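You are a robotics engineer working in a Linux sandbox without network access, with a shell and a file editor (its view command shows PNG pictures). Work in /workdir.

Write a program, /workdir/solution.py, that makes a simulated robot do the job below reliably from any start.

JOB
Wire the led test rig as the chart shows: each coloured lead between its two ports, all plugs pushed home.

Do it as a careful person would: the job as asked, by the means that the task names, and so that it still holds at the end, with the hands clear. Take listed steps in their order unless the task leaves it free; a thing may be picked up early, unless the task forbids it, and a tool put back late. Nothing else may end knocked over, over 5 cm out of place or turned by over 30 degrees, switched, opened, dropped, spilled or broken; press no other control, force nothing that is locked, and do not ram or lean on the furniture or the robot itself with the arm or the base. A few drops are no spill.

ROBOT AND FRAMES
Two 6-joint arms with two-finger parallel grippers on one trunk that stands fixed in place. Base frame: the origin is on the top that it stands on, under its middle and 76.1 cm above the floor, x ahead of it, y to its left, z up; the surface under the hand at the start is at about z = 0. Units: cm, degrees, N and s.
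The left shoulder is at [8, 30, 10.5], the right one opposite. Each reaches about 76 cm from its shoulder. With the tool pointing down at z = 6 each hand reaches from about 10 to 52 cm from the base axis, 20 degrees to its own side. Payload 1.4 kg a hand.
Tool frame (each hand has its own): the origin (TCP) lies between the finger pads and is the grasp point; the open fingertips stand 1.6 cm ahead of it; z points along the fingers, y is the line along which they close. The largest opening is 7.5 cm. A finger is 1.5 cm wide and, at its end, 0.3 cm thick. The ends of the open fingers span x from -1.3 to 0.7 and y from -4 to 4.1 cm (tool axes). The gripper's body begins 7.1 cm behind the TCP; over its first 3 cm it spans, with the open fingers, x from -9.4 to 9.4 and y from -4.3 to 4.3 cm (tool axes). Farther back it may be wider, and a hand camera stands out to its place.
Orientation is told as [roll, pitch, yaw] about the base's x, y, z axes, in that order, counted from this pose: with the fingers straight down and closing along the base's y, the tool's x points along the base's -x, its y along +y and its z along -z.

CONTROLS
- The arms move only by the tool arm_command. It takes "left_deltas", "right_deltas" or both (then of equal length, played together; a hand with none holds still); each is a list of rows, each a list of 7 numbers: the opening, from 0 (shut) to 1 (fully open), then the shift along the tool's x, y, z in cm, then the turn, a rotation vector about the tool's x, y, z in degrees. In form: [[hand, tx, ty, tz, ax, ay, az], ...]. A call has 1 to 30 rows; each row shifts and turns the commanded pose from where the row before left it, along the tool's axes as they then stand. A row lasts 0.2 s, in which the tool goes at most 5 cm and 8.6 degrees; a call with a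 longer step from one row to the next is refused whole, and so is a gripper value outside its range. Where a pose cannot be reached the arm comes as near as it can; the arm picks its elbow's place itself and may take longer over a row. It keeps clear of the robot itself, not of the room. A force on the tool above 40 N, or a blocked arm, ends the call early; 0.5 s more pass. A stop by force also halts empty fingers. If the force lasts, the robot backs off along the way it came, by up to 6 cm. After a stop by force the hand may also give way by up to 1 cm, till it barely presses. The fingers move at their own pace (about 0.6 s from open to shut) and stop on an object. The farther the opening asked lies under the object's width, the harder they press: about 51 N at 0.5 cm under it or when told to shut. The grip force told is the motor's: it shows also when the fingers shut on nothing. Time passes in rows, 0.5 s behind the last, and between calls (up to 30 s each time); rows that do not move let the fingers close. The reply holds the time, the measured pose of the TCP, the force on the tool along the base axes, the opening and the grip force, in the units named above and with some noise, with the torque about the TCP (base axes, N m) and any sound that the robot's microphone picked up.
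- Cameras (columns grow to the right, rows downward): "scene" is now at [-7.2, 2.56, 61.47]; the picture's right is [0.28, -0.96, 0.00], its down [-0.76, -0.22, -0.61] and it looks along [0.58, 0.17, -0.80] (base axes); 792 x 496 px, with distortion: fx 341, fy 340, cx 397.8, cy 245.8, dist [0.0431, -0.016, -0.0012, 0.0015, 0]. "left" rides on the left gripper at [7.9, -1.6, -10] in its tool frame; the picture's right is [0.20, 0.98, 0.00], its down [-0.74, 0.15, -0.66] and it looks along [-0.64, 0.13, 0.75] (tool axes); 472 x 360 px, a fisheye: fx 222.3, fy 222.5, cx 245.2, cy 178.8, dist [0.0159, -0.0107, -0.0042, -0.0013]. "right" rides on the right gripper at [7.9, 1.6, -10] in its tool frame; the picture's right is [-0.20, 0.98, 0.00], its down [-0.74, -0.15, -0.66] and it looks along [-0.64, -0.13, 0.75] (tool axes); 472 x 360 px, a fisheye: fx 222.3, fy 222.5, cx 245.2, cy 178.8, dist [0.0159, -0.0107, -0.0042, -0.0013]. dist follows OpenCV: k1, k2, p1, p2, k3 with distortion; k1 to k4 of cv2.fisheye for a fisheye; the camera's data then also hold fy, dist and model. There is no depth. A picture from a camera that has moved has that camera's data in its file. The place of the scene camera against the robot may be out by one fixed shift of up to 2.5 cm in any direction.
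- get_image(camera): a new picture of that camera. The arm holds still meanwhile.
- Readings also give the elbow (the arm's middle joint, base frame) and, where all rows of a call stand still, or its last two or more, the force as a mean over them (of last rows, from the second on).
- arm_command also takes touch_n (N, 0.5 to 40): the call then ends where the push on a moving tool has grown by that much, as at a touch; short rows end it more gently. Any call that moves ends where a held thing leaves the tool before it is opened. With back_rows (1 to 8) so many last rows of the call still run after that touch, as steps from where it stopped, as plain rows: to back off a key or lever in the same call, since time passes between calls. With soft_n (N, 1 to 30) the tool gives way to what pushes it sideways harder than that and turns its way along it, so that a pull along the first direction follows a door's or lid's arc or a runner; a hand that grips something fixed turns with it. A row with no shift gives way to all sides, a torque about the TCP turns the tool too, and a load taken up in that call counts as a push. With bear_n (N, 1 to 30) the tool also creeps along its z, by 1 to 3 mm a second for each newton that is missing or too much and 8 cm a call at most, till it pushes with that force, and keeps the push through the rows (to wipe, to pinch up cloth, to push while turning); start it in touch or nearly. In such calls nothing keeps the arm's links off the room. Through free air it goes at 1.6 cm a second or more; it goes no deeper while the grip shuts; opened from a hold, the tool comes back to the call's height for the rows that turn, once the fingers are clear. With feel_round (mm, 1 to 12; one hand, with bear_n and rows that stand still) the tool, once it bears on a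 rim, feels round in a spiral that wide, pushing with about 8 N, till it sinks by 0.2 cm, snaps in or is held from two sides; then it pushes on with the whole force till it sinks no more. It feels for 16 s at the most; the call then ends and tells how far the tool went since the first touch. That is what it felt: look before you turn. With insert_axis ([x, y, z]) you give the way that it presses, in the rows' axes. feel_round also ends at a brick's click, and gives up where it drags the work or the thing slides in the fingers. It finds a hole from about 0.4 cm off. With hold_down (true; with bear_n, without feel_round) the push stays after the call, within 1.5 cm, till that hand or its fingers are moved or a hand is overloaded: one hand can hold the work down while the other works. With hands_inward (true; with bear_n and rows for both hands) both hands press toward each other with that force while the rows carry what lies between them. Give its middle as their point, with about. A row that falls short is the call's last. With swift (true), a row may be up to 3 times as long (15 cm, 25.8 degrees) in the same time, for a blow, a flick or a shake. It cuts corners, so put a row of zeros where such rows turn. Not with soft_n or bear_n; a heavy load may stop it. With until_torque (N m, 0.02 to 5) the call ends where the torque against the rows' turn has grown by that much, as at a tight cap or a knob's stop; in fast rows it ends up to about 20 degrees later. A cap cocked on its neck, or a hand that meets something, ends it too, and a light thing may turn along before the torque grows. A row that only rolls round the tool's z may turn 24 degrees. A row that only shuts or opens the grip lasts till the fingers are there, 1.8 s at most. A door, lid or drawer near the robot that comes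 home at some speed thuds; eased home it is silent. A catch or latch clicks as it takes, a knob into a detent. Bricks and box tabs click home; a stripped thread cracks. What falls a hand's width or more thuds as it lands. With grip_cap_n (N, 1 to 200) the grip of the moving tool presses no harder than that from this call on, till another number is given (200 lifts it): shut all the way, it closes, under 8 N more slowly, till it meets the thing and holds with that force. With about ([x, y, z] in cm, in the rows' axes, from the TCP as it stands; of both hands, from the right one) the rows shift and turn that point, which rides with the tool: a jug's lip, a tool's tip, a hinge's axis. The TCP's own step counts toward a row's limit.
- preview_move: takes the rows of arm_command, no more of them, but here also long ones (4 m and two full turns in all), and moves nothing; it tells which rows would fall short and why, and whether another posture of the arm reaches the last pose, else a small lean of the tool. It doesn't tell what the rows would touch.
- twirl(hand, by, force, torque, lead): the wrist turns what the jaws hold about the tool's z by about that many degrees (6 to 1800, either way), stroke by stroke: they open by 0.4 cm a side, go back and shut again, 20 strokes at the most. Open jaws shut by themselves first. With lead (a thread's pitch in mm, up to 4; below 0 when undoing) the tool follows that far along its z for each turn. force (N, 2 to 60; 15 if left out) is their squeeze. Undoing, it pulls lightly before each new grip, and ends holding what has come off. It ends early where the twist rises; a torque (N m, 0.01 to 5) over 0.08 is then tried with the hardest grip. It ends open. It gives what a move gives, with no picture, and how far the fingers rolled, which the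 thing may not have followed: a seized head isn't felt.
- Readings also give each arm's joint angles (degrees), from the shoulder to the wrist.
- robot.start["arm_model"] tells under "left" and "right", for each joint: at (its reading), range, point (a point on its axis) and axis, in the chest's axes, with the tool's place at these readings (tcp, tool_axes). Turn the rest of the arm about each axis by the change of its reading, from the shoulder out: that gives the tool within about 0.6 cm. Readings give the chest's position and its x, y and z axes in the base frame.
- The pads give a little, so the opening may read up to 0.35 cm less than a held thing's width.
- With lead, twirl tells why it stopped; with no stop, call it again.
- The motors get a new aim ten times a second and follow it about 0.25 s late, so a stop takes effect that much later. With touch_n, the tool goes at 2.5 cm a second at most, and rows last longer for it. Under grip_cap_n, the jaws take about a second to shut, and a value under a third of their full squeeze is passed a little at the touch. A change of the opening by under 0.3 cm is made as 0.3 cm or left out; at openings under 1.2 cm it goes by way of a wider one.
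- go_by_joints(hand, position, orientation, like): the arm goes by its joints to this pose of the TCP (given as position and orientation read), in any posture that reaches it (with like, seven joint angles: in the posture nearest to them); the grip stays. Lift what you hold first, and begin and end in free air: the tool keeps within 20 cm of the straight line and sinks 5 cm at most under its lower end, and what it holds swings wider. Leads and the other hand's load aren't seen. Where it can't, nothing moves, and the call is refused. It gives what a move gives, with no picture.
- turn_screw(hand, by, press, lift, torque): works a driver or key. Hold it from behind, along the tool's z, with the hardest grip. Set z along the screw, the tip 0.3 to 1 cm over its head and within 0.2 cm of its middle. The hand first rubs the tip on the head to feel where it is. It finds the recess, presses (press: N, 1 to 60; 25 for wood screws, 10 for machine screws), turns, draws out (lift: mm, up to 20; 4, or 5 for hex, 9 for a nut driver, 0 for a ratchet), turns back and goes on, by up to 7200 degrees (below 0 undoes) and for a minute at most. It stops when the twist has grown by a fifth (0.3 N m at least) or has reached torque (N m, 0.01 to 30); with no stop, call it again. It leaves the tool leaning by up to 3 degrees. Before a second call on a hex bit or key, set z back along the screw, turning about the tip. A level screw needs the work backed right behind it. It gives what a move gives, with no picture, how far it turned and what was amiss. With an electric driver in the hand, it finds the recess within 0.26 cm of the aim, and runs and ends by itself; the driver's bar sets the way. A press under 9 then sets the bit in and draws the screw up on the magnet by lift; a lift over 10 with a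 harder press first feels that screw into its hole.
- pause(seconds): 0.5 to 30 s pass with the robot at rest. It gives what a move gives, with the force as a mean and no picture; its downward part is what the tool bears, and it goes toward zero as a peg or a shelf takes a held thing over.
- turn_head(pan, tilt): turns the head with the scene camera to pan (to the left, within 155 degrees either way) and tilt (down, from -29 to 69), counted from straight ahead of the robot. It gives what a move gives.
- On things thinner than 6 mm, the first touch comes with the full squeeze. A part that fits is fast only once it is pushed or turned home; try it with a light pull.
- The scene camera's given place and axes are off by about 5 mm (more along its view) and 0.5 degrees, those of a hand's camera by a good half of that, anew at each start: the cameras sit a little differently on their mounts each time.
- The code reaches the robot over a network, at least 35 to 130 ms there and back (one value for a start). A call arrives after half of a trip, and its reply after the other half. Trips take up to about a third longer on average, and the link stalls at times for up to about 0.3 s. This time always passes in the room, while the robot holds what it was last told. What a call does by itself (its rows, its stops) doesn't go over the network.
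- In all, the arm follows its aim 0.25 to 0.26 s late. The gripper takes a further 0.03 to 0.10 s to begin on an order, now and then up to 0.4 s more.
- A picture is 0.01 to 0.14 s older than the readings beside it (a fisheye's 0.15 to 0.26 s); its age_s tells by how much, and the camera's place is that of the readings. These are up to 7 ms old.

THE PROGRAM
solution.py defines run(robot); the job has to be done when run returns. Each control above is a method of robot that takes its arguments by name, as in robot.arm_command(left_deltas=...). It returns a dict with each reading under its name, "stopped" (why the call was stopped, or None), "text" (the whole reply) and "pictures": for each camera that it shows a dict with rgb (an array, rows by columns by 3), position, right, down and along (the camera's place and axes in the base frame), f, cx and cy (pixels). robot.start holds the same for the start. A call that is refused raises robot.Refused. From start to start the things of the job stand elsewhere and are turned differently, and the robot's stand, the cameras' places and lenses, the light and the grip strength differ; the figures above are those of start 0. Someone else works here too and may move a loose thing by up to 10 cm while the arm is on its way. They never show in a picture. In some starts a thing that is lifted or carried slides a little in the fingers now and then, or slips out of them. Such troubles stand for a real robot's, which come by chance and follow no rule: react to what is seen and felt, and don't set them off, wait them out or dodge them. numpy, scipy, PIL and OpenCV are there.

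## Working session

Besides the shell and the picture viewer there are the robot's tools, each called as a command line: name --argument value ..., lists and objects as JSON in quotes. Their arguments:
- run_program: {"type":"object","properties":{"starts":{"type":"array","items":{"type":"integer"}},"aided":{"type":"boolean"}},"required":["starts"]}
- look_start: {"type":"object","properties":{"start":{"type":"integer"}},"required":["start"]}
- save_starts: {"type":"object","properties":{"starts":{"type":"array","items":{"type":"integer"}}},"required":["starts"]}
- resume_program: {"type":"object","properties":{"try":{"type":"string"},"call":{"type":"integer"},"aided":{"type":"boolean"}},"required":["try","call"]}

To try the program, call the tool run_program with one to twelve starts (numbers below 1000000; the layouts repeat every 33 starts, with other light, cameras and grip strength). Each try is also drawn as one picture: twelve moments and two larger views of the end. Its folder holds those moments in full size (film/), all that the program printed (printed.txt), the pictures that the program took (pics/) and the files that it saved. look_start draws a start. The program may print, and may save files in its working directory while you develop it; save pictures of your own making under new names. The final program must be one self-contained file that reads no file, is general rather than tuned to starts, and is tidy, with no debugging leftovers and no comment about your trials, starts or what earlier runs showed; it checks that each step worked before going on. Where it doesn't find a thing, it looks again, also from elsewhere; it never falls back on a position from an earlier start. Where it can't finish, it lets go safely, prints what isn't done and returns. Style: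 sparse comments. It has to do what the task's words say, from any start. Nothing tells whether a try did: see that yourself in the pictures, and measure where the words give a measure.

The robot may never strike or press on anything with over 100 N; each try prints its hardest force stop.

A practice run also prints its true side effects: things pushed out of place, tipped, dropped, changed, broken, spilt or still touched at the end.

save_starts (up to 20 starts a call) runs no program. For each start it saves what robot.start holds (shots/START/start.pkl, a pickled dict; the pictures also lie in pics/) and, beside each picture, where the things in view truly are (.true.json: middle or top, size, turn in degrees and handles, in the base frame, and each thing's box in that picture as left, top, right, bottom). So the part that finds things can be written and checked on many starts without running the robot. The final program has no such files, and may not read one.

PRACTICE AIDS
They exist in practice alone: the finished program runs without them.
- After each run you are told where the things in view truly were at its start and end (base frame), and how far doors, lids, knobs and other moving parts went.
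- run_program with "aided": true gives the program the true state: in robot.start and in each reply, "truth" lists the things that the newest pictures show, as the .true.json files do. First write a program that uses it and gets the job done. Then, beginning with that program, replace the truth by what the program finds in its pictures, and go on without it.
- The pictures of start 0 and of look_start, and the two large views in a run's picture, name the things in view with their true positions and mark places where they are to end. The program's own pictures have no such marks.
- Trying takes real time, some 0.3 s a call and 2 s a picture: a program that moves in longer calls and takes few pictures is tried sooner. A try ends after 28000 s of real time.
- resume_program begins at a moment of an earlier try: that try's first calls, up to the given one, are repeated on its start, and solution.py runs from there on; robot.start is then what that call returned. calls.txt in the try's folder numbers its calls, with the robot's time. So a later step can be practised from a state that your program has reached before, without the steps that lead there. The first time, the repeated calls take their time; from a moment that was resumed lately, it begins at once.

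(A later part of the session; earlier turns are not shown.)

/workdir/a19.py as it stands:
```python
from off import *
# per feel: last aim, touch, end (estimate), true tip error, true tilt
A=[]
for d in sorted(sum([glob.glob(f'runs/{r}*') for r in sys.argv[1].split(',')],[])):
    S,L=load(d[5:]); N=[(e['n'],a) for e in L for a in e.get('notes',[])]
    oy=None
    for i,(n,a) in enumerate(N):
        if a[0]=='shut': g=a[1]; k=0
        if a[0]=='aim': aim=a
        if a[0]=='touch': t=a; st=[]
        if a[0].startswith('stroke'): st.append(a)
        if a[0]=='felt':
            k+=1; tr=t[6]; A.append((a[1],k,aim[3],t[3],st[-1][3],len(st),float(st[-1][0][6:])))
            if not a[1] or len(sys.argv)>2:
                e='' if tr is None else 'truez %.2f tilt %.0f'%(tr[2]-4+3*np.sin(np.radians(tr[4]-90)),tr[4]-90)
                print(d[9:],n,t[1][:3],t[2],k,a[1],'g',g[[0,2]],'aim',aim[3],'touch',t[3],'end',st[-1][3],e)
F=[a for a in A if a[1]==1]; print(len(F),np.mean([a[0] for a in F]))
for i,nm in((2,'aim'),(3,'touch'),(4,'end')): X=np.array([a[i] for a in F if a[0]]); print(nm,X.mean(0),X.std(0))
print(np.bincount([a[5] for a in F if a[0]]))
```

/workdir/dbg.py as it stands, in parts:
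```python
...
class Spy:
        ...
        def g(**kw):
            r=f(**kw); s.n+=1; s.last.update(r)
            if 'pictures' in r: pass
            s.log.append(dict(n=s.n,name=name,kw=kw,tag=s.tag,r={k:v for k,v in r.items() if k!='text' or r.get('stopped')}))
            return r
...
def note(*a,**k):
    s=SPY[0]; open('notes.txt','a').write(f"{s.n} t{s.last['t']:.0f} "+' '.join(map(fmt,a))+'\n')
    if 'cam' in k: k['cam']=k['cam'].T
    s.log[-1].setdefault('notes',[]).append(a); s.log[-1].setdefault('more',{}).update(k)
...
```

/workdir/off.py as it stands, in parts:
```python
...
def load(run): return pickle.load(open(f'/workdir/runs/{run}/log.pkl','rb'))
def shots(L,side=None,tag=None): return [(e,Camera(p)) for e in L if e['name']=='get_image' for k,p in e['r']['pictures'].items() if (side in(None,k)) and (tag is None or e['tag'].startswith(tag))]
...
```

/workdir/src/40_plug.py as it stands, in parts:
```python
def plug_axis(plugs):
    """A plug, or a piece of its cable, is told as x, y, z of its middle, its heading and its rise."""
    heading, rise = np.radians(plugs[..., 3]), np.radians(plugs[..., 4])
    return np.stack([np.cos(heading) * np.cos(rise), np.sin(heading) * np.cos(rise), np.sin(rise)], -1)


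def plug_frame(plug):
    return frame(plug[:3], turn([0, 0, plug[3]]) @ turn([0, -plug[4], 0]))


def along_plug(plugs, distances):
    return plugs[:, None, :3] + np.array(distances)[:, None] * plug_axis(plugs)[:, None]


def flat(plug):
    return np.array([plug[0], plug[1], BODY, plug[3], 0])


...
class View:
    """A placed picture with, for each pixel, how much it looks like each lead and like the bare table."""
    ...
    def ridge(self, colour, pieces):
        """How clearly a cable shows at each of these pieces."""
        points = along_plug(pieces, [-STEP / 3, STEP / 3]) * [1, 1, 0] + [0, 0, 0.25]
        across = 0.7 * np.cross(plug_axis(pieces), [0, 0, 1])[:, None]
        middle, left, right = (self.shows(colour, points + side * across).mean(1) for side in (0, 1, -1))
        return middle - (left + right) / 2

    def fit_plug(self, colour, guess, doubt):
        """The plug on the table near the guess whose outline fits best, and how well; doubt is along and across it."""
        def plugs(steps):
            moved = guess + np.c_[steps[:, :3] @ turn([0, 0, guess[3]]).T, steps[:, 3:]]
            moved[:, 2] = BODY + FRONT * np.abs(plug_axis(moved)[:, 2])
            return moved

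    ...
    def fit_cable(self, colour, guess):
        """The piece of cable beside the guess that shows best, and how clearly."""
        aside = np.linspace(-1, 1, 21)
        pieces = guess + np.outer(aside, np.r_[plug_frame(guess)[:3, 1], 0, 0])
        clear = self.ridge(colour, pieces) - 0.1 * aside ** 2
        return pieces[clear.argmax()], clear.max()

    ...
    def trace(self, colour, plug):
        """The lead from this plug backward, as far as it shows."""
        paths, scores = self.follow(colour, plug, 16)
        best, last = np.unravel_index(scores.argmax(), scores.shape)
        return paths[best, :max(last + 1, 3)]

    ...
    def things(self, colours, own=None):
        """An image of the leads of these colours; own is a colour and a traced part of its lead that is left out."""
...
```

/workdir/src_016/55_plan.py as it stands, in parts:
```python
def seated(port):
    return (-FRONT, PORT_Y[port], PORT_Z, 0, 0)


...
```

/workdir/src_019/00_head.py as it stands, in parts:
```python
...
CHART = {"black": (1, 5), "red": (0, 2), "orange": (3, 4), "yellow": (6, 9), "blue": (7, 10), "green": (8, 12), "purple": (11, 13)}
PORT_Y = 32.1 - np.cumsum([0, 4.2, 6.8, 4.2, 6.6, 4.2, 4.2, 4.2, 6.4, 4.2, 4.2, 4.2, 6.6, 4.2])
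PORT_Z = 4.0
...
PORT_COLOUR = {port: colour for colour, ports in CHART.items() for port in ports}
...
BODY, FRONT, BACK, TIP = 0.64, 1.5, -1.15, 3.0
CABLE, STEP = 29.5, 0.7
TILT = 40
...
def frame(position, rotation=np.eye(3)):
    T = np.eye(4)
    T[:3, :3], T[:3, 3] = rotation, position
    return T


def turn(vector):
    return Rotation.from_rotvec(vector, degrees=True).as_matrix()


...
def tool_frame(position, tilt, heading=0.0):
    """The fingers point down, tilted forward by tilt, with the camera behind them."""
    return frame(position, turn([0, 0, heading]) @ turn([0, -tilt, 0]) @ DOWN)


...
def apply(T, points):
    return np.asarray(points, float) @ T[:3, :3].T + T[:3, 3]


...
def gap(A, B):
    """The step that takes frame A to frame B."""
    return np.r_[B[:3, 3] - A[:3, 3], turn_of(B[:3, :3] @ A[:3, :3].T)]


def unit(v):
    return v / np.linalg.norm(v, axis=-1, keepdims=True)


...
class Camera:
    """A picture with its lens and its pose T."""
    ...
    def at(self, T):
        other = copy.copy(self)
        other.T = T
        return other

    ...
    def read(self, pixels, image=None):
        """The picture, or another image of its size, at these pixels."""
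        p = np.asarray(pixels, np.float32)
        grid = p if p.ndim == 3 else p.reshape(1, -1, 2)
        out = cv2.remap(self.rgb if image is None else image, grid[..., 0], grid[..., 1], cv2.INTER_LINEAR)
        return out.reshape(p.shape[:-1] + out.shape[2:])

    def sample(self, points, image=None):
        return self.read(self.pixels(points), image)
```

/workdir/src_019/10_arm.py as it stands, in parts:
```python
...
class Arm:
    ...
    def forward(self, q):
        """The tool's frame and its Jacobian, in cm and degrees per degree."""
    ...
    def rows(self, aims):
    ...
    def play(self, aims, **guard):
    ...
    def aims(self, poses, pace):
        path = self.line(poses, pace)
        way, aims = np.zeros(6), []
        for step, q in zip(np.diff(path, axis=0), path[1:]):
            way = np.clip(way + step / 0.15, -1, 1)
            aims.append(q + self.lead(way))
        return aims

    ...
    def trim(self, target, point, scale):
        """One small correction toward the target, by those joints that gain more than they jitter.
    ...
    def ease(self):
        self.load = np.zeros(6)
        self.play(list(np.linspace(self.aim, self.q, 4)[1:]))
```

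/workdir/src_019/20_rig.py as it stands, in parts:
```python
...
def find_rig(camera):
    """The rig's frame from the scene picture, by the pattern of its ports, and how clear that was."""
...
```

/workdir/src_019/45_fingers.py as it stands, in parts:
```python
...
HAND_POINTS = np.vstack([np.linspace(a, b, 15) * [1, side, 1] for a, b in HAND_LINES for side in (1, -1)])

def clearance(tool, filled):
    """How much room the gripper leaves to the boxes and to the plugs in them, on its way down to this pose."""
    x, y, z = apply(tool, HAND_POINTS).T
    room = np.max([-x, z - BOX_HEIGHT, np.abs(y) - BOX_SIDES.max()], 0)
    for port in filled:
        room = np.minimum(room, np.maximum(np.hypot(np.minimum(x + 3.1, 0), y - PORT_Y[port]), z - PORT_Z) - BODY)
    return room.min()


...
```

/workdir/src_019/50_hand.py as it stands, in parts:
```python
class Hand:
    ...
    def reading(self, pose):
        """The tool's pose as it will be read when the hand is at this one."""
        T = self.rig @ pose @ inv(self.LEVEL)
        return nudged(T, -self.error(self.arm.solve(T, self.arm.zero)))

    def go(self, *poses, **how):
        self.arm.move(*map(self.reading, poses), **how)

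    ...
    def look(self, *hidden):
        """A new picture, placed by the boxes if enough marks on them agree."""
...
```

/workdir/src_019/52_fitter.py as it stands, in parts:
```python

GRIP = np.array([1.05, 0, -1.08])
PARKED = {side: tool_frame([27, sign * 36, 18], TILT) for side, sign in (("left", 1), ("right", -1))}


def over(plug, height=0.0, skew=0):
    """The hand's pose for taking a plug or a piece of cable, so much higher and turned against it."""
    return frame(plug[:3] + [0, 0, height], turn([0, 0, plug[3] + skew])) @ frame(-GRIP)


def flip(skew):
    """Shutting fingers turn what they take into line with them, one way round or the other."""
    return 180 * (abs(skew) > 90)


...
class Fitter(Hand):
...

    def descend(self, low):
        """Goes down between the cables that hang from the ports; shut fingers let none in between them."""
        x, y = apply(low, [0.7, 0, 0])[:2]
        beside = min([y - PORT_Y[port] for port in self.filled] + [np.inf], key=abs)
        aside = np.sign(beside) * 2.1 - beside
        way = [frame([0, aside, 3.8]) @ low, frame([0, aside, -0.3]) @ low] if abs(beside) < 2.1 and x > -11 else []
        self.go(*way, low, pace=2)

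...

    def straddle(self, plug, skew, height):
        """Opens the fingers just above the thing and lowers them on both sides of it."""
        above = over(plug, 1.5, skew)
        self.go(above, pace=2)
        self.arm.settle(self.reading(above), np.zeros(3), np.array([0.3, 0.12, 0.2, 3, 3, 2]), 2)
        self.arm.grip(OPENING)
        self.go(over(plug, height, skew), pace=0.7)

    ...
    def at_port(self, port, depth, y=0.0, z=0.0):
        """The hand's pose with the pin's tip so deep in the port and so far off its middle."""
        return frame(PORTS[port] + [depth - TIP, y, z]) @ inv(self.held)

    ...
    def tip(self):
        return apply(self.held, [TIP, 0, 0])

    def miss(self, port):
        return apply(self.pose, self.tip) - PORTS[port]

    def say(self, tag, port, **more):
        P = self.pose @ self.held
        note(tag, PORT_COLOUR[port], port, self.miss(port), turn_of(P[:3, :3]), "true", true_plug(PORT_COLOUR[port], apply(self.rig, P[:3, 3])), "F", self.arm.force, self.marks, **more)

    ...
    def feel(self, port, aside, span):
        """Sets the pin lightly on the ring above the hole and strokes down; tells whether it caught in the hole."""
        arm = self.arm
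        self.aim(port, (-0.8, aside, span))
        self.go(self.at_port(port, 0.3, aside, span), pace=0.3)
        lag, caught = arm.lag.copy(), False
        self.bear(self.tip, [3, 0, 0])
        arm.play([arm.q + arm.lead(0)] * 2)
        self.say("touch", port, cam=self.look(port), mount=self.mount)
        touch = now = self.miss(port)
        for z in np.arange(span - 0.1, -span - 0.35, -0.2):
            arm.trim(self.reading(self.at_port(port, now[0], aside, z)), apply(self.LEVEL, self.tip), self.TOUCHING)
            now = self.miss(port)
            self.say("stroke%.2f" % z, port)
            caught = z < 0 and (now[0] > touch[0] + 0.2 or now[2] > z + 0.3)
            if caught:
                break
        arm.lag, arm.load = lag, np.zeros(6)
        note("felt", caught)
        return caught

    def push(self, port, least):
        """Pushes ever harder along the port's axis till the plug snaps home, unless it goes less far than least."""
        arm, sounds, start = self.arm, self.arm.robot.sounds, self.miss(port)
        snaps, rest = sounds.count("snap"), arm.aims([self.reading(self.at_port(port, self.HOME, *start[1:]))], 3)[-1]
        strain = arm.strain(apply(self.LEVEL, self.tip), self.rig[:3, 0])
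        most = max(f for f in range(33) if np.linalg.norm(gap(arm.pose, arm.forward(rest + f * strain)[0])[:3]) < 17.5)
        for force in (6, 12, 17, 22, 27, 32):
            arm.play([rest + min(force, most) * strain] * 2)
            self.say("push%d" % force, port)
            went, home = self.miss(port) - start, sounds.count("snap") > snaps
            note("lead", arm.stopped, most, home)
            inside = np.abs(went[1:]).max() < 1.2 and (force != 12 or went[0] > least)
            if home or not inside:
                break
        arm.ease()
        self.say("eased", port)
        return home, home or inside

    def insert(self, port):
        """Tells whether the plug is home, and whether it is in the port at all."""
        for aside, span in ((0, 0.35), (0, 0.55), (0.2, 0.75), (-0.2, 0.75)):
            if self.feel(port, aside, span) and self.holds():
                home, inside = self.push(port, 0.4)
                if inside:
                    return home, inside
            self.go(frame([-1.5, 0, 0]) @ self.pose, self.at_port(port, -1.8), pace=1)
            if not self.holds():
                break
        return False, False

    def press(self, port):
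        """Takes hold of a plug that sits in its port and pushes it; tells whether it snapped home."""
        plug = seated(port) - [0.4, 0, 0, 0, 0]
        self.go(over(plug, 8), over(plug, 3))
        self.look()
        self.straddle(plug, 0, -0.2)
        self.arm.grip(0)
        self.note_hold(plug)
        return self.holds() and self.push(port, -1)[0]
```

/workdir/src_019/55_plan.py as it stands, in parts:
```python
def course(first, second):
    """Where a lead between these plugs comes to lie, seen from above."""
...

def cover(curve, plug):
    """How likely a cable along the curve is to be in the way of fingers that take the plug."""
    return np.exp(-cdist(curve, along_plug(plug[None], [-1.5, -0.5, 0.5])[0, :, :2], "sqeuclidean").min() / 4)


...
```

View /workdir/v/b.png

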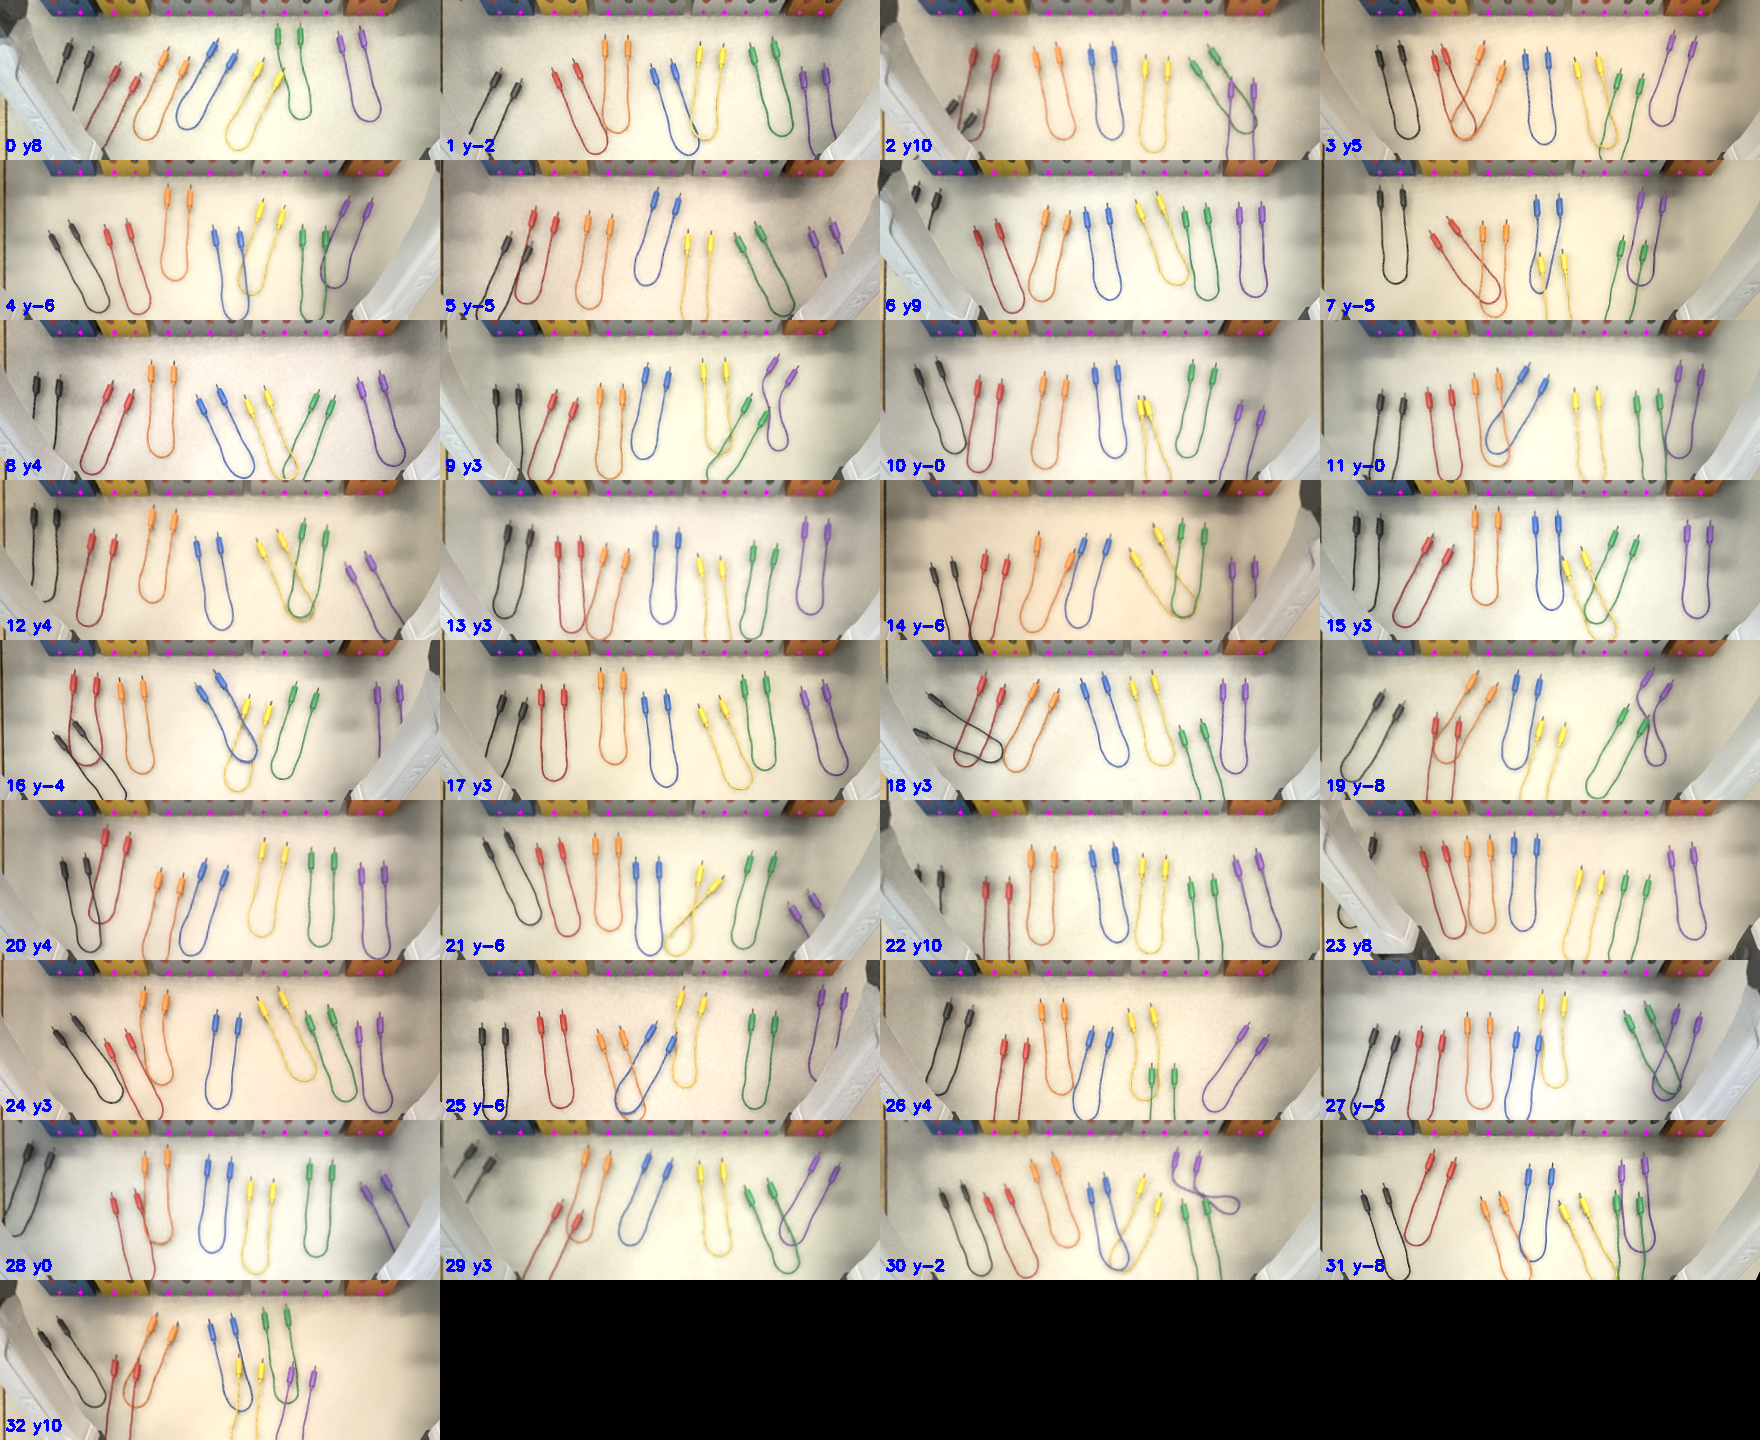

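```bash
cd /workdir && cat > a20.py <<'E'
from off import *
# pushes that did not snap: estimate and truth per push
for d in sorted(sum([glob.glob(f'runs/{r}*') for r in sys.argv[1].split(',')],[])):
    S,L=load(d[5:]); N=[(e['n'],a) for e in L for a in e.get('notes',[])]; rows=[]
    for n,a in N:
        if a[0] in('wire','press'): rows=[]; kind=a[0]
        if a[0]=='shut': g=a[1]
        if a[0]=='touch' or a[0] in('push6','push12','push22','push32','eased'):
            t=a[6]; rows.append(f"{a[0][:1]}{a[0][4:] if a[0][0]=='p' else ''}:"+"%.1f,%.1f,%.1f p%.0f y%.0f"%(*a[3],-a[4][1],a[4][2])+('' if t is None else ' T%.1f,%.1f,h%.0f,r%.0f'%(t[0],t[2],t[3],t[4]-90)))
        if a[0]=='lead': snap=a[3]
        if a[0]=='eased' and not snap and any(r.startswith('p32') for r in rows): print(d[9:],n,kind,a[1][:3],g[[0,2]],' | '.join(rows[-6:]))
E
python3 a20.py 019; python3 sv.py 019_start18:551,591,625,639,677,796,849,880
```

```text
start13 550 wire bla [ 1.37 -0.78] t:0.5,0.0,0.6 p1 y0 T42.1,4.3,h0,r-6 | p6:1.2,-0.2,0.4 p-0 y-0 T42.7,4.2,h0,r-6 | p12:1.3,-0.1,0.5 p0 y-0 T42.7,4.2,h0,r-6 | p22:1.5,-0.2,0.7 p1 y-0 T42.7,4.2,h0,r-7 | p32:1.1,-0.1,0.4 p-0 y-0 T42.7,4.2,h0,r-7 | e:1.1,-0.1,0.4 p-0 y0 T42.7,4.2,h0,r-7
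start13 569 press bla [ 0.67 -0.94] p6:1.3,-0.1,0.1 p0 y-0 T42.7,3.9,h0,r3 | p12:1.5,-0.2,0.2 p1 y-0 T42.8,3.9,h0,r3 | p22:1.4,-0.2,0.2 p0 y-0 T42.9,3.9,h0,r3 | p32:1.4,-0.2,0.1 p0 y-0 T42.9,3.9,h0,r3 | e:1.3,-0.2,0.1 p0 y-0 T42.9,3.9,h0,r3
start18 620 wire gre [ 1.32 -0.67] t:-0.3,0.3,-0.1 p-1 y-0 | p6:0.9,0.6,-0.7 p-1 y-0 | p12:1.3,0.9,-0.6 p-0 y0 | p22:1.8,1.0,-0.4 p1 y1 | p32:1.9,1.1,-0.4 p1 y1 | e:0.7,0.4,-0.9 p-1 y-1
start18 672 wire gre [ 0.68 -1.18] t:0.2,-0.3,0.3 p0 y-0 | p6:0.8,-0.2,-0.1 p-1 y0 | p12:1.1,-0.3,-0.0 p-1 y-0 | p22:1.5,-0.5,0.1 p-0 y-1 | p32:1.6,-0.6,0.2 p0 y-1 | e:0.5,-0.4,-0.5 p-2 y1
start18 844 wire gre [ 0.78 -1.13] t:0.0,-0.0,0.2 p-1 y-0 | p6:0.4,0.2,-0.4 p-1 y-0 | p12:0.8,0.4,-0.3 p-0 y-0 | p22:1.2,0.8,-0.2 p0 y1 | p32:1.4,1.0,-0.1 p1 y1 | e:0.2,0.1,-0.5 p-1 y-1
start18 932 wire gre [ 0.82 -1.22] t:-0.0,-0.1,0.3 p-1 y0 | p6:0.5,-0.0,-0.6 p-1 y1 | p12:0.9,-0.1,-0.4 p-1 y1 | p22:1.1,-0.0,-0.2 p-1 y0 | p32:1.2,-0.0,-0.2 p-0 y0 | e:0.0,-0.1,-0.9 p-3 y2
start4 774 wire gre [ 0.74 -1.15] t:0.5,0.0,0.3 p1 y-0 | p6:1.2,-0.0,-0.2 p-0 y-0 | p12:1.4,-0.2,-0.1 p0 y-1 | p22:1.9,-0.4,0.2 p1 y-1 | p32:1.1,-0.1,-0.4 p-1 y0 | e:1.1,-0.0,-0.4 p-1 y0
start4 794 press blu [ 0.63 -1.11] p6:1.4,-0.4,0.1 p0 y-1 T43.4,4.0,h-1,r1 | p12:1.6,-0.5,0.2 p1 y-1 T43.4,4.0,h0,r1 | p22:1.8,-0.7,0.4 p1 y-1 T43.4,4.0,h0,r1 | p32:1.9,-0.8,0.4 p1 y-1 T43.4,4.0,h0,r1 | e:1.3,-0.3,0.1 p0 y-0 T43.4,4.0,h0,r1
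start7 569 wire yel [ 0.96 -1.12] t:-0.2,0.2,0.0 p-1 y1 T42.0,4.3,h1,r-7 | p6:0.5,0.1,0.0 p-1 y1 T42.6,4.3,h1,r-7 | p12:0.6,0.1,0.1 p-1 y1 T42.6,4.3,h1,r-8 | p22:0.8,0.1,0.2 p-1 y1 T42.6,4.3,h2,r-8 | p32:0.8,0.1,0.2 p-1 y1 T42.7,4.3,h2,r-8 | e:0.3,0.1,0.0 p-1 y2 T42.7,4.3,h2,r-8
start7 590 press yel [ 1.07 -0.84] p6:1.3,0.1,0.1 p0 y0 T42.7,3.8,h0,r5 | p12:1.4,0.2,0.1 p0 y0 T42.7,3.8,h0,r5 | p22:1.6,0.2,0.2 p1 y0 T42.7,3.8,h0,r5 | p32:1.7,0.1,0.3 p1 y-0 T42.8,3.8,h1,r5 | e:1.2,0.0,0.1 p0 y1 T42.8,3.8,h1,r5
start7 609 press yel [ 0.87 -0.82] p6:1.4,-0.1,0.0 p0 y-0 T42.7,3.9,h0,r3 | p12:1.5,-0.0,0.1 p0 y0 T42.8,3.9,h0,r3 | p22:1.8,-0.1,0.2 p1 y-0 T42.9,3.9,h0,r3 | p32:2.0,-0.1,0.2 p1 y-1 T43.0,3.9,h1,r3 | e:1.5,-0.2,0.0 p0 y0 T43.0,3.9,h0,r3
```

View /workdir/v/b.png

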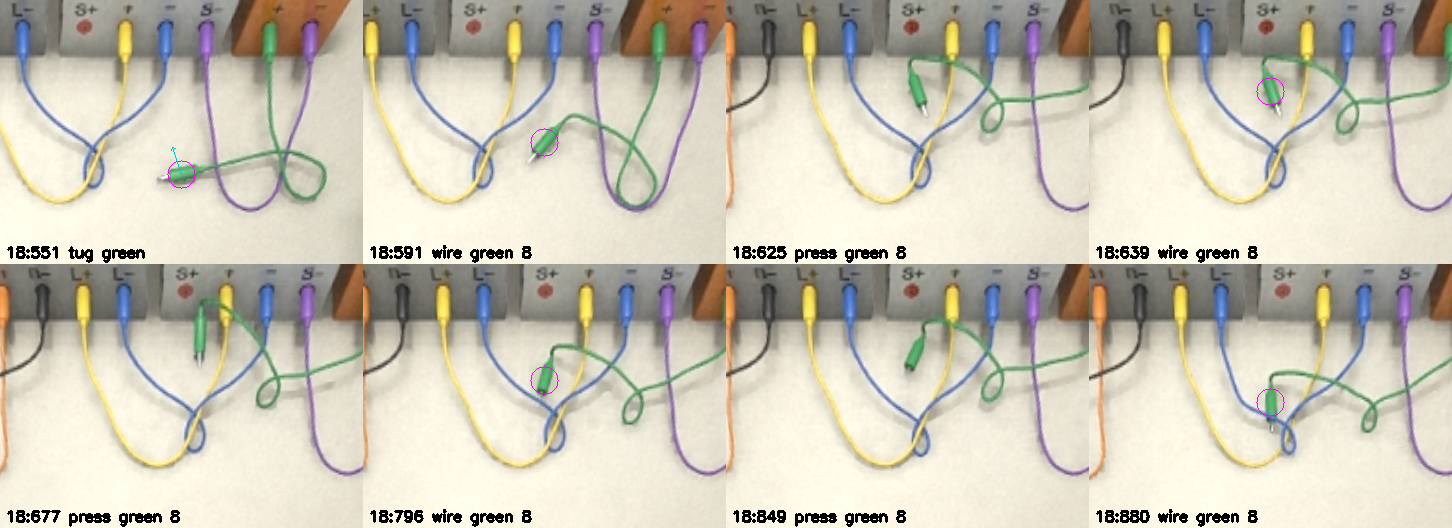

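```bash
cd /workdir && python3 a19.py 019 && grep -h "force" runs/019*/calls.txt | head -5; python3 - <<'E'
from off import *
for d in sorted(glob.glob('runs/019*')):
    S,L=load(d[5:])
    for i,e in enumerate(L):
        st=e['r'].get('stopped')
        if st and 'touch' not in st:
            tags=[a[0] for f in L[max(i-2,0):i+1] for a in f.get('notes',[])]
            print(d[9:],e['n'],st[:70],tags[-3:])
E
```

```text
start0 171 pur 13 1 False g [ 0.66 -1.22] aim [-0.8  -0.2  -0.09] touch [ 0.03 -0.61 -0.27] end [ 0.01 -0.37 -0.46] 
start0 188 pur 13 2 False g [ 0.66 -1.22] aim [-0.56 -0.01  0.58] touch [ 0.02 -0.41  0.02] end [ 0.04 -0.24 -0.66] 
start13 295 gre 8 1 False g [ 0.87 -0.98] aim [-0.88  0.06  0.1 ] touch [-0.38 -0.23 -0.33] end [-0.4  -0.05 -0.61] 
start13 312 gre 8 2 False g [ 0.87 -0.98] aim [-0.84  0.02  0.39] touch [-0.38 -0.17 -0.2 ] end [-0.39 -0.04 -0.77] 
start13 621 pur 11 1 False g [ 0.73 -1.11] aim [-0.67 -0.17  0.18] touch [ 0.03 -0.31 -0.54] end [ 0.06 -0.14 -0.76] 
start13 637 pur 11 2 False g [ 0.73 -1.11] aim [-0.72 -0.01  0.53] touch [ 0.02 -0.36 -0.36] end [ 0.07 -0.03 -0.79] 
start18 820 gre 8 1 False g [ 0.78 -1.13] aim [-0.79 -0.09  0.34] touch [-0.08  0.06  0.04] end [-0.02 -0.11 -0.32] 
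start18 908 gre 8 1 False g [ 0.82 -1.22] aim [-0.61  0.05  0.27] touch [0.04 0.06 0.08] end [ 0.09 -0.01 -0.39] 
start30 594 blu 10 1 False g [ 1.04 -1.28] aim [-0.83  0.08  0.3 ] touch [ 0.12 -0.02  0.19] end [ 0.12  0.01 -0.53] truez -0.15 tilt -1
start30 611 blu 10 2 False g [ 1.04 -1.28] aim [-0.81 -0.04  0.59] touch [0.1  0.2  0.42] end [ 0.1   0.07 -0.62] truez 0.15 tilt -1
start30 630 blu 10 3 False g [ 1.04 -1.28] aim [-0.88  0.18  0.59] touch [0.12 0.47 0.48] end [ 0.12  0.21 -0.86] truez 0.25 tilt -1
start4 667 gre 8 1 False g [ 1.13 -1.13] aim [-1.11 -0.04  0.19] touch [-0.47  0.46 -0.4 ] end [-0.49  0.09 -0.45] 
start4 681 gre 8 2 False g [ 1.13 -1.13] aim [-1.04 -0.01  0.45] touch [-0.36  0.04 -0.11] end [-0.2   0.08 -0.66] 
start4 699 gre 8 3 False g [ 1.13 -1.13] aim [-0.96  0.22  0.61] touch [-0.21  0.29  0.23] end [-0.13  0.1  -0.91] 
start4 715 gre 8 4 False g [ 1.13 -1.13] aim [-1.17 -0.29  0.55] touch [-0.18 -0.33  0.21] end [-0.06 -0.18 -0.91] 
start7 240 gre 12 1 False g [ 0.83 -0.92] aim [-0.59 -0.    0.25] touch [-0.19 -0.17 -0.18] end [-0.14 -0.1  -0.62] 
start7 254 gre 12 2 False g [ 0.83 -0.92] aim [-0.61 -0.1   0.41] touch [-0.18 -0.23 -0.12] end [-0.14 -0.06 -0.67] 
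start7 903 yel 6 1 False g [ 0.61 -1.1 ] aim [-0.69 -0.1   0.1 ] touch [ 0.01 -0.59 -0.24] end [ 0.01 -0.12 -0.73] truez -0.20 tilt 0
88 0.8977272727272727
aim [-0.83 -0.01  0.25] [0.12 0.08 0.14]
touch [0.07 0.   0.11] [0.19 0.12 0.18]
end [ 0.3   0.   -0.03] [0.2  0.05 0.12]
[ 0  0  0 35 29 15]
start0 78 stopped in row 3 (left hand): the force on the tool changed by as much ['pinch', 'carry', 'carry']
start0 92 stopped in row 3 (left hand): the force on the tool changed by as much ['pinch', 'carry', 'carry']
start0 654 stopped in row 4 (left hand): the force on the tool passed its limit a ['light', 'flat']
start13 548 stopped in row 2 (left hand): the arm was blocked; the commanded pose  ['lead', 'push27', 'lead']
start13 549 stopped in row 6 (left hand): the arm was blocked; the commanded pose  ['lead', 'push32', 'lead']
start13 566 stopped in row 2 (left hand): the arm was blocked; the commanded pose  ['lead', 'push22', 'lead']
start13 567 stopped in row 6 (left hand): the arm was blocked; the commanded pose  ['lead', 'push27', 'lead']
start13 568 stopped in row 6 (left hand): the arm was blocked; the commanded pose  ['lead', 'push32', 'lead']
start18 63 stopped in row 4 (left hand): the force on the tool passed its limit a ['light', 'flat']
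start18 545 stopped in row 2 (right hand): the arm was blocked; the commanded pose ['lead', 'push22', 'lead']
start30 379 stopped in row 2 (right hand): the arm was blocked; the commanded pose ['lead', 'push17', 'lead']
start30 448 stopped in row 2 (right hand): the arm was blocked; the commanded pose ['lead', 'push22', 'lead']
start30 551 stopped in row 3 (right hand): the held thing left the tool; the comma ['shut']
start4 168 stopped in row 4 (right hand): the force on the tool passed its limit  ['light', 'flat']
start4 734 stopped in row 2 (right hand): the held thing left the tool; the comma ['light', 'flat']
start4 772 stopped in row 2 (right hand): the arm was blocked; the commanded pose ['lead', 'push27', 'lead']
start4 773 stopped in row 6 (right hand): the arm was blocked; the commanded pose ['lead', 'push32', 'lead']
start4 811 stopped in row 2 (right hand): the arm was blocked; the commanded pose ['lead', 'push27', 'lead']
start7 483 stopped in row 2 (left hand): the arm was blocked; the commanded pose  ['lead', 'push22', 'lead']
start7 607 stopped in row 2 (right hand): the arm was blocked; the commanded pose ['lead', 'push27', 'lead']
start7 611 stopped in row 3 (right hand): the force on the tool changed by as muc ['eased', 'carry']
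start7 854 stopped in row 4 (right hand): the force on the tool passed its limit  ['light', 'flat']
```

```bash
cd /workdir && python3 - <<'E'
from off import *
F=[];Z=[]
for d in sorted(glob.glob('runs/019*')):
    S,L=load(d[5:])
    for i,e in enumerate(L):
        for a in e.get('notes',[]):
            if a[0]=='light': z0=a[3]; w0=a[1]; sd='left' if 'left_deltas' in e['kw'] else 'right'; f0=e['r'][sd+'_ft_force'][2]
            if a[0]=='flat':
                F.append((f0,a[2][2],z0,a[3],w0,a[1],e['r'][sd+'_position'][0]))
                if e['r'].get('stopped') and 'limit' in e['r']['stopped']: print(d[9:],e['n'],np.array(F[-1]),e['r']['stopped'],len(e['kw'][sd+'_deltas']))
F=np.array(F); print(np.percentile(F,[5,25,50,75,95],axis=0))
print(np.polyfit(F[:,6],F[:,1],1))
sc=[]
for s in range(0,33,3):
    S=pickle.load(open(f'shots/{s}/start.pkl','rb')); sc.append(find_rig(Camera(S['pictures']['scene']))[1])
print(np.array(sc))
for d in sorted(glob.glob('runs/019*')):
    S,L=load(d[5:]); c=shots(L,'scene')[0][1]; r,s=find_rig(c); c2=c.at(frame([0,0,0],turn([0,0,40]))@c.T); print('%.2f %.2f'%(s,find_rig(c2)[1]),end=' | ')
E
```

```text
start0 654 [ 2.3   4.9   1.95  1.78  1.28  1.24 39.01] stopped in row 4 (left hand): the force on the tool passed its limit at 40 N (the readings are from after the stop); the commanded pose is now the measured one 6
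start18 63 [ 1.6   4.3   2.08  1.56  1.26  1.26 39.58] stopped in row 4 (left hand): the force on the tool passed its limit at 40 N (the readings are from after the stop); the commanded pose is now the measured one 6
start4 168 [ 1.7   4.3   1.84  1.57  1.26  1.26 36.07] stopped in row 4 (right hand): the force on the tool passed its limit at 40 N (the readings are from after the stop); the commanded pose is now the measured one 4
start7 854 [15.2   0.4   4.29  3.56  0.    0.   42.87] stopped in row 4 (right hand): the force on the tool passed its limit at 40 N (the readings are from after the stop); the commanded pose is now the measured one 25
[[ 1.42  8.21  1.67  1.36  0.06  0.06 27.97]
 [ 2.   13.7   1.79  1.47  1.24  1.24 30.71]
 [ 2.7  14.7   1.92  1.54  1.24  1.24 35.92]
 [ 3.7  16.4   2.05  1.61  1.26  1.26 38.66]
 [ 5.44 17.65  2.33  1.94  1.28  1.26 40.26]]
[-0.1  17.74]
[5.36 6.   5.23 4.86 6.1  6.55 4.86 6.38 6.36 6.05 4.85]
5.50 1.72 | 5.94 1.88 | 4.97 1.98 | 4.60 1.86 | 5.75 1.93 | 6.28 1.62 | 
```

```bash
cd /workdir && python3 - <<'E'
import re
p='src/55_plan.py'; s=open(p).read()
a=s.index('def cover(')
s=s[:a]+'''def cover(curve, plug, width=2.0):
    """How likely a cable along the curve is to be in the way of fingers that take the plug."""
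    return np.exp(-cdist(curve, along_plug(plug[None], [-1.5, -0.5, 0.5])[0, :, :2], "sqeuclidean").min() / width ** 2)


def landing(first, second, port):
    """Where the second plug of a lead is drawn to when the first is put into this port, and how likely it is to tangle."""
    side = np.sign(second[1] - first[1])
    away, ahead, heading = side * (first[1] - PORT_Y[port]), -FRONT - first[0], side * second[3]
    x, aside, turned = [[-1.2, -0.48, -0.62, -0.09], [0.6, -0.28, 0.13, 0.03], [-15, 4.7, 4, 0.65]] @ np.r_[1, min(away, 7), ahead, heading]
    y = PORT_Y[port] + side * min(side * (second[1] - PORT_Y[port]) + aside, 18)
    return np.array([min(x, -TIP), y, BODY, side * np.clip(turned, -40, 90), 0]), np.clip((-away - 2.5) / 2.5, 0, 1.5)


def plan(loose, wired, reachable):
    """The colour, plug and port to begin with, in the order of the loose leads that buries the fewest plugs."""
    hanging = {colour: course(*map(seated, ports)) for colour, ports in CHART.items()}
    lying = {colour: course(*ends) for colour, ends in loose.items()}
    ways = {colour: [] for colour in loose}
    for colour, ends in loose.items():
        for (first, second), (port, last) in itertools.product(itertools.permutations(ends), itertools.permutations(CHART[colour])):
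            drawn, tangle = landing(first, second, port)
            crossed = (second[1] - first[1]) * (PORT_Y[last] - PORT_Y[port]) < 0
            own = (tangle + cover(course(seated(port), drawn)[:12], drawn) + 0.3 * crossed + 0.2 * (drawn[3] / 60) ** 2
                   + 0.5 * (not reachable(first, port)) + 0.4 * (not reachable(drawn, last)))
            hook = abs(PORT_Y[last] - PORT_Y[port]) / 60
            after = {other: 0.7 * (cover(curve, first) + cover(curve, drawn)) + hook * (cdist(curve, lying[colour]).min() < 1)
                     for other, curve in hanging.items()}
            before = {other: cover(curve, first, 1.5) + 0.4 * cover(curve, drawn) for other, curve in lying.items() if other != colour}
            ways[colour].append((own, after, before, first, port))

    @functools.lru_cache(None)
    def best(done):
        return min(((own + sum(after[other] for other in done) + sum(before[other] for other in set(before) - done)
                     + best(done | {colour})[0], (colour, first, port))
                    for colour in loose if colour not in done for own, after, before, first, port in ways[colour]),
                   key=lambda way: way[0], default=(0, None))
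    note("plan", best(frozenset(wired))[0])
    return best(frozenset(wired))[1]


class LooseEnd:
    """A plug on the table, its cable as far as that shows, and what lies and hangs round them."""

    FOOT = np.array(list(itertools.product(np.linspace(-1.2, 0.2, 5), np.linspace(-1.15, 1.15, 7), [-0.2])))
    SHAFT = np.array(list(itertools.product(np.linspace(-3.2, 0.6, 9), (-0.5, 0, 0.5), [0])))

    def __init__(self, view, colour, plug, filled):
        self.view, self.colour, self.plug, self.filled = view, colour, plug, filled
        self.path = view.trace(colour, plug)
        self.anchors = [along_plug(seated(port)[None], [BACK])[0, 0] for port in CHART[colour] if port in filled]
        loose = {PORT_COLOUR[port] for port in PORT_COLOUR if port not in filled} - {colour if self.anchors else None}
        self.lying = view.things(loose, (colour, self.path))
        self.hanging = view.things({PORT_COLOUR[port] for port in filled}, (colour, self.path))

    def overhead(self, points):
        """How clearly a cable from a port shows over each of these places, and how high it hangs there."""
        x, y = points[:, 0], points[:, 1]
        z = np.clip(4.9 + 0.25 * x, 0.3, PORT_Z)
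        shown = np.max([self.view.camera.sample(np.c_[x, y, z * share], self.hanging) for share in (0.85, 1.1)], 0)
        behind = (np.abs(y[:, None] - PORT_Y[list(self.filled)]) < 0.6).any(1) & (x > -6)
        return np.minimum(np.maximum(shown, behind), 0.6), z

    def crowd(self, piece, skew=0):
        """How clearly something else shows on the table where the fingers would stand."""
        foot = apply(plug_frame(piece + [0, 0, 0, skew, 0]), self.FOOT)
        shown, z = self.overhead(foot)
        return min(max(self.view.camera.sample(foot, self.lying).max(), (shown * (z < 2)).max()), 0.6)

    def entry(self, piece, skew=0):
        """The cost and the place, in the hand's axes, at which the fingers can come down past the hanging cables."""
        best = (0.6, np.zeros(3))
        for back, aside in itertools.product((0, 1.5, 3, 5), (0, 1, -1, 2, -2, 3, -3)):
            cost, offset = 0.025 * back + 0.05 * abs(aside), np.array([-back, aside, 0])
            if cost < best[0]:
                shown, z = self.overhead(apply(plug_frame(piece + [0, 0, 0, skew, 0]), self.SHAFT + offset))
                cost += (shown * (z >= 2)).max()
                if cost < best[0] and clearance(over(piece, LOW, skew) @ frame(offset), self.filled) > 0.3:
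                    best = (cost, offset)
        return best

    def grasps(self):
        """Each way to take the plug or its cable: its cost, the length of lead ahead of it, the piece and the skew."""
        for i, piece in enumerate(self.path[:13 if self.anchors else None]):
            faint = 0 if i == 0 else max(0.25 - self.view.ridge(self.colour, piece[None])[0], 0)
            for skew in (0, 20, -20, 180, 160, -160) if i == 0 else (0, 25, -25, 45, -45, 180, 145, -145) * (i > 2):
                askew = abs(abs(skew) - flip(skew)) / 150 + flip(skew) / 400
                yield 2 * self.crowd(piece, skew) + 3 * faint + 0.03 * i + askew, i * STEP, piece, skew

    def spring(self, spot):
        """How far a plug laid here would spring away: a lead with one end in a port rests with the other splayed beside it."""
        if not self.anchors:
            return abs(spot[3]) / 100 + max(spot[0] + 8, 0) / 4
        aside, back = spot[1] - self.anchors[0][1], -3.5 - spot[0]
        crossed = aside * (self.plug[1] - self.anchors[0][1]) < -2 * abs(aside)
        return max(4.5 + 0.7 * back - abs(aside), 0) / 6 + abs(np.sign(aside) * min(7 * back, 60) - spot[3]) / 200 + 0.5 * crossed

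    def spots(self, piece, length):
        """Each place to draw the plug to by this piece of its lead: its cost, the plug there and the piece there."""
        chord = unit(self.plug[:3] - piece[:3]) if length else plug_axis(piece)
        headings = (0, 35, -35, 85, -85) if length < 4 else piece[3:4]
        for x, y, heading in itertools.product(np.arange(-12, 5, 1.5), range(-10, 11), headings):
            move = np.array([x, y, 0.0])
            there, ahead = np.r_[piece[:3] + move, heading, 0], move @ chord
            aside = move - ahead * chord
            if length < 4:
                spot = np.r_[there[:3] + length * plug_axis(there), heading, 0]
            else:
                spot = self.plug + np.r_[ahead * chord + aside * np.exp(-length / 10), 0, 0]
            slack = min([CABLE - length - np.linalg.norm(there[:3] - anchor) for anchor in self.anchors], default=CABLE)
            if -21 < spot[0] < -5 and np.linalg.norm(spot[:2] - self.plug[:2]) > 2.5 and slack > 2:
                crossing = self.overhead(np.linspace(piece[:3], there[:3], 20))[0].max()
                roof = self.overhead(apply(plug_frame(spot), self.SHAFT))[0].max()
                effort = 0.02 * abs(ahead) + 0.015 * (1 + length / 4) * (np.linalg.norm(aside) + 2 * max(ahead, 0))
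                yield 2 * self.crowd(spot) + 0.6 * (crossing + roof) + effort + self.spring(spot), spot, there
'''
open(p,'w').write(s)

p='src/45_fingers.py'; s=open(p).read()
s=s.replace('''def clearance(tool, filled):
    """How much room the gripper leaves to the boxes and to the plugs in them, on its way down to this pose."""
    x, y, z = apply(tool, HAND_POINTS).T''','''def clearance(pose, filled):
    """How much room the gripper leaves to the boxes and to the plugs in them, on the hand's way down to this pose."""
    x, y, z = apply(pose @ tool_frame([0, 0, 0], TILT), HAND_POINTS).T''')
open(p,'w').write(s)

p='src/52_fitter.py'; s=open(p).read()
s=s.replace("GRIP = np.array([1.05, 0, -1.08])\n","GRIP = np.array([1.05, 0, -1.08])\nLOW = 2.0\n")
a=s.index('    def descend('); b=s.index('    def straddle(')
s=s[:a]+'''    def hover(self, thing, skew, entry):
        """A look at the thing from above the place where the fingers will come down."""
        self.go(*(over(thing, height, skew) @ frame(entry) for height in (11, 6)))
        return View(self.look())

    def descend(self, thing, skew, entry):
        """Goes down at the entry and in under the hanging cables; shut fingers let none in between them."""
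        low = over(thing, LOW, skew)
        self.go(*[low @ frame(entry + [0, 0, z]) for z in (4, -0.2) if entry.any()], low, pace=2)

    def sight_plug(self, colour, plug, skew, entry):
        """Brings the hand down over the plug and measures how it lies."""
        view = self.hover(plug, skew, entry)
        plug, clear = view.fit_plug(colour, plug, np.array([0.6, 0.6, 0, 6, 8]))
        note("pick", colour, 6, plug, clear, self.marks, skew, entry, cam=view.camera, plug=plug)
        if clear > 0.12:
            self.descend(flat(plug), skew, entry)
            view = View(self.look())
            plug, clear = view.fit_plug(colour, plug, np.array([0.15, 0.3, 0, 3, 4]))
            note("pick", colour, 2, plug, clear, self.marks, skew, cam=view.camera, plug=plug)
        return flat(plug) if clear > 0.12 else None

    def sight_cable(self, colour, piece, skew, entry):
        view = self.hover(piece, skew, entry)
        piece, clear = view.fit_cable(colour, piece)
        note("cable", colour, piece, clear, self.marks, skew, entry, cam=view.camera)
        if clear < 0.1:
            return None
        self.descend(piece, skew, entry)
        return piece

'''+s[b:]
s=s.replace('''        touch = now = self.miss(port)
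        for z in''','''        touch = now = self.miss(port)
        for _ in range(3):
            if now[2] < span - 0.35 or abs(now[1] - aside) > 0.25:
                arm.trim(self.reading(self.at_port(port, now[0], aside, span)), apply(self.LEVEL, self.tip), self.TOUCHING)
                now = self.miss(port)
                self.say("raise", port)
        for z in''')
a=s.index('    def push('); b=s.index('    def insert(')
s=s[:a]+'''    def push(self, port, least):
        """Pushes along the port's axis till the plug snaps home, unless it goes less far than least.

        A plug that sits askew in the fingers jams, so it is then rocked about its tip."""
        arm, sounds, start = self.arm, self.arm.robot.sounds, self.miss(port)
        snaps, strain = sounds.count("snap"), arm.strain(apply(self.LEVEL, self.tip), self.rig[:3, 0])
        for force, rise in ((6, 0), (12, 0), (16, 0), (16, 4), (16, 8), (16, -4), (16, -8), (24, -4), (24, 0), (24, 5), (30, 0)):
            pose = self.at_port(port, self.HOME, *start[1:]) @ frame(self.tip, turn([0, -rise, 0])) @ frame(-self.tip)
            rest = arm.aims([self.reading(pose)], 3)[-1]
            most = max(f for f in range(force + 1) if np.linalg.norm(gap(arm.pose, arm.forward(rest + f * strain)[0])[:3]) < 17.5)
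            arm.play([rest + most * strain] * 2)
            self.say("push%d/%d" % (force, rise), port)
            went, home = self.miss(port) - start, sounds.count("snap") > snaps
            note("lead", arm.stopped, most, home)
            inside = np.abs(went[1:]).max() < 1.2 and (force != 12 or went[0] > least)
            if home or not inside:
                break
        arm.ease()
        self.say("eased", port)
        return home, home or inside

'''+s[b:]
s=s.replace('''        plug = seated(port) - [0.4, 0, 0, 0, 0]
''','''        plug = seated(port) + [-0.4, 0, 0, 0, 3]
''')
open(p,'w').write(s)
E
sed -n '/def straddle/,/def holds/p' src/52_fitter.py
```

```text
    def straddle(self, plug, skew, height):
        """Opens the fingers just above the thing and lowers them on both sides of it."""
        above = over(plug, 1.5, skew)
        self.go(above, pace=2)
        self.arm.settle(self.reading(above), np.zeros(3), np.array([0.3, 0.12, 0.2, 3, 3, 2]), 2)
        self.arm.grip(OPENING)
        self.go(over(plug, height, skew), pace=0.7)

    def note_hold(self, plug, skew=0):
        """The fingers have set the plug's side and heading; its place along them and its rise are as it lay."""
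        camera = self.look()
        held = inv(self.pose) @ plug_frame(plug)
        rise = np.degrees(np.arcsin((held[:3, :3] @ turn([0, 0, skew]))[2, 0]))
        self.held = frame(held[:3, 3] * [1, 0, 1], turn([0, -rise, 0]) @ turn([0, 0, flip(skew)]))
        note("shut", np.r_[self.held[:3, 3], rise], self.arm.width, self.arm.stopped, self.arm.force, cam=camera, mount=self.mount)

    def holds(self):
```

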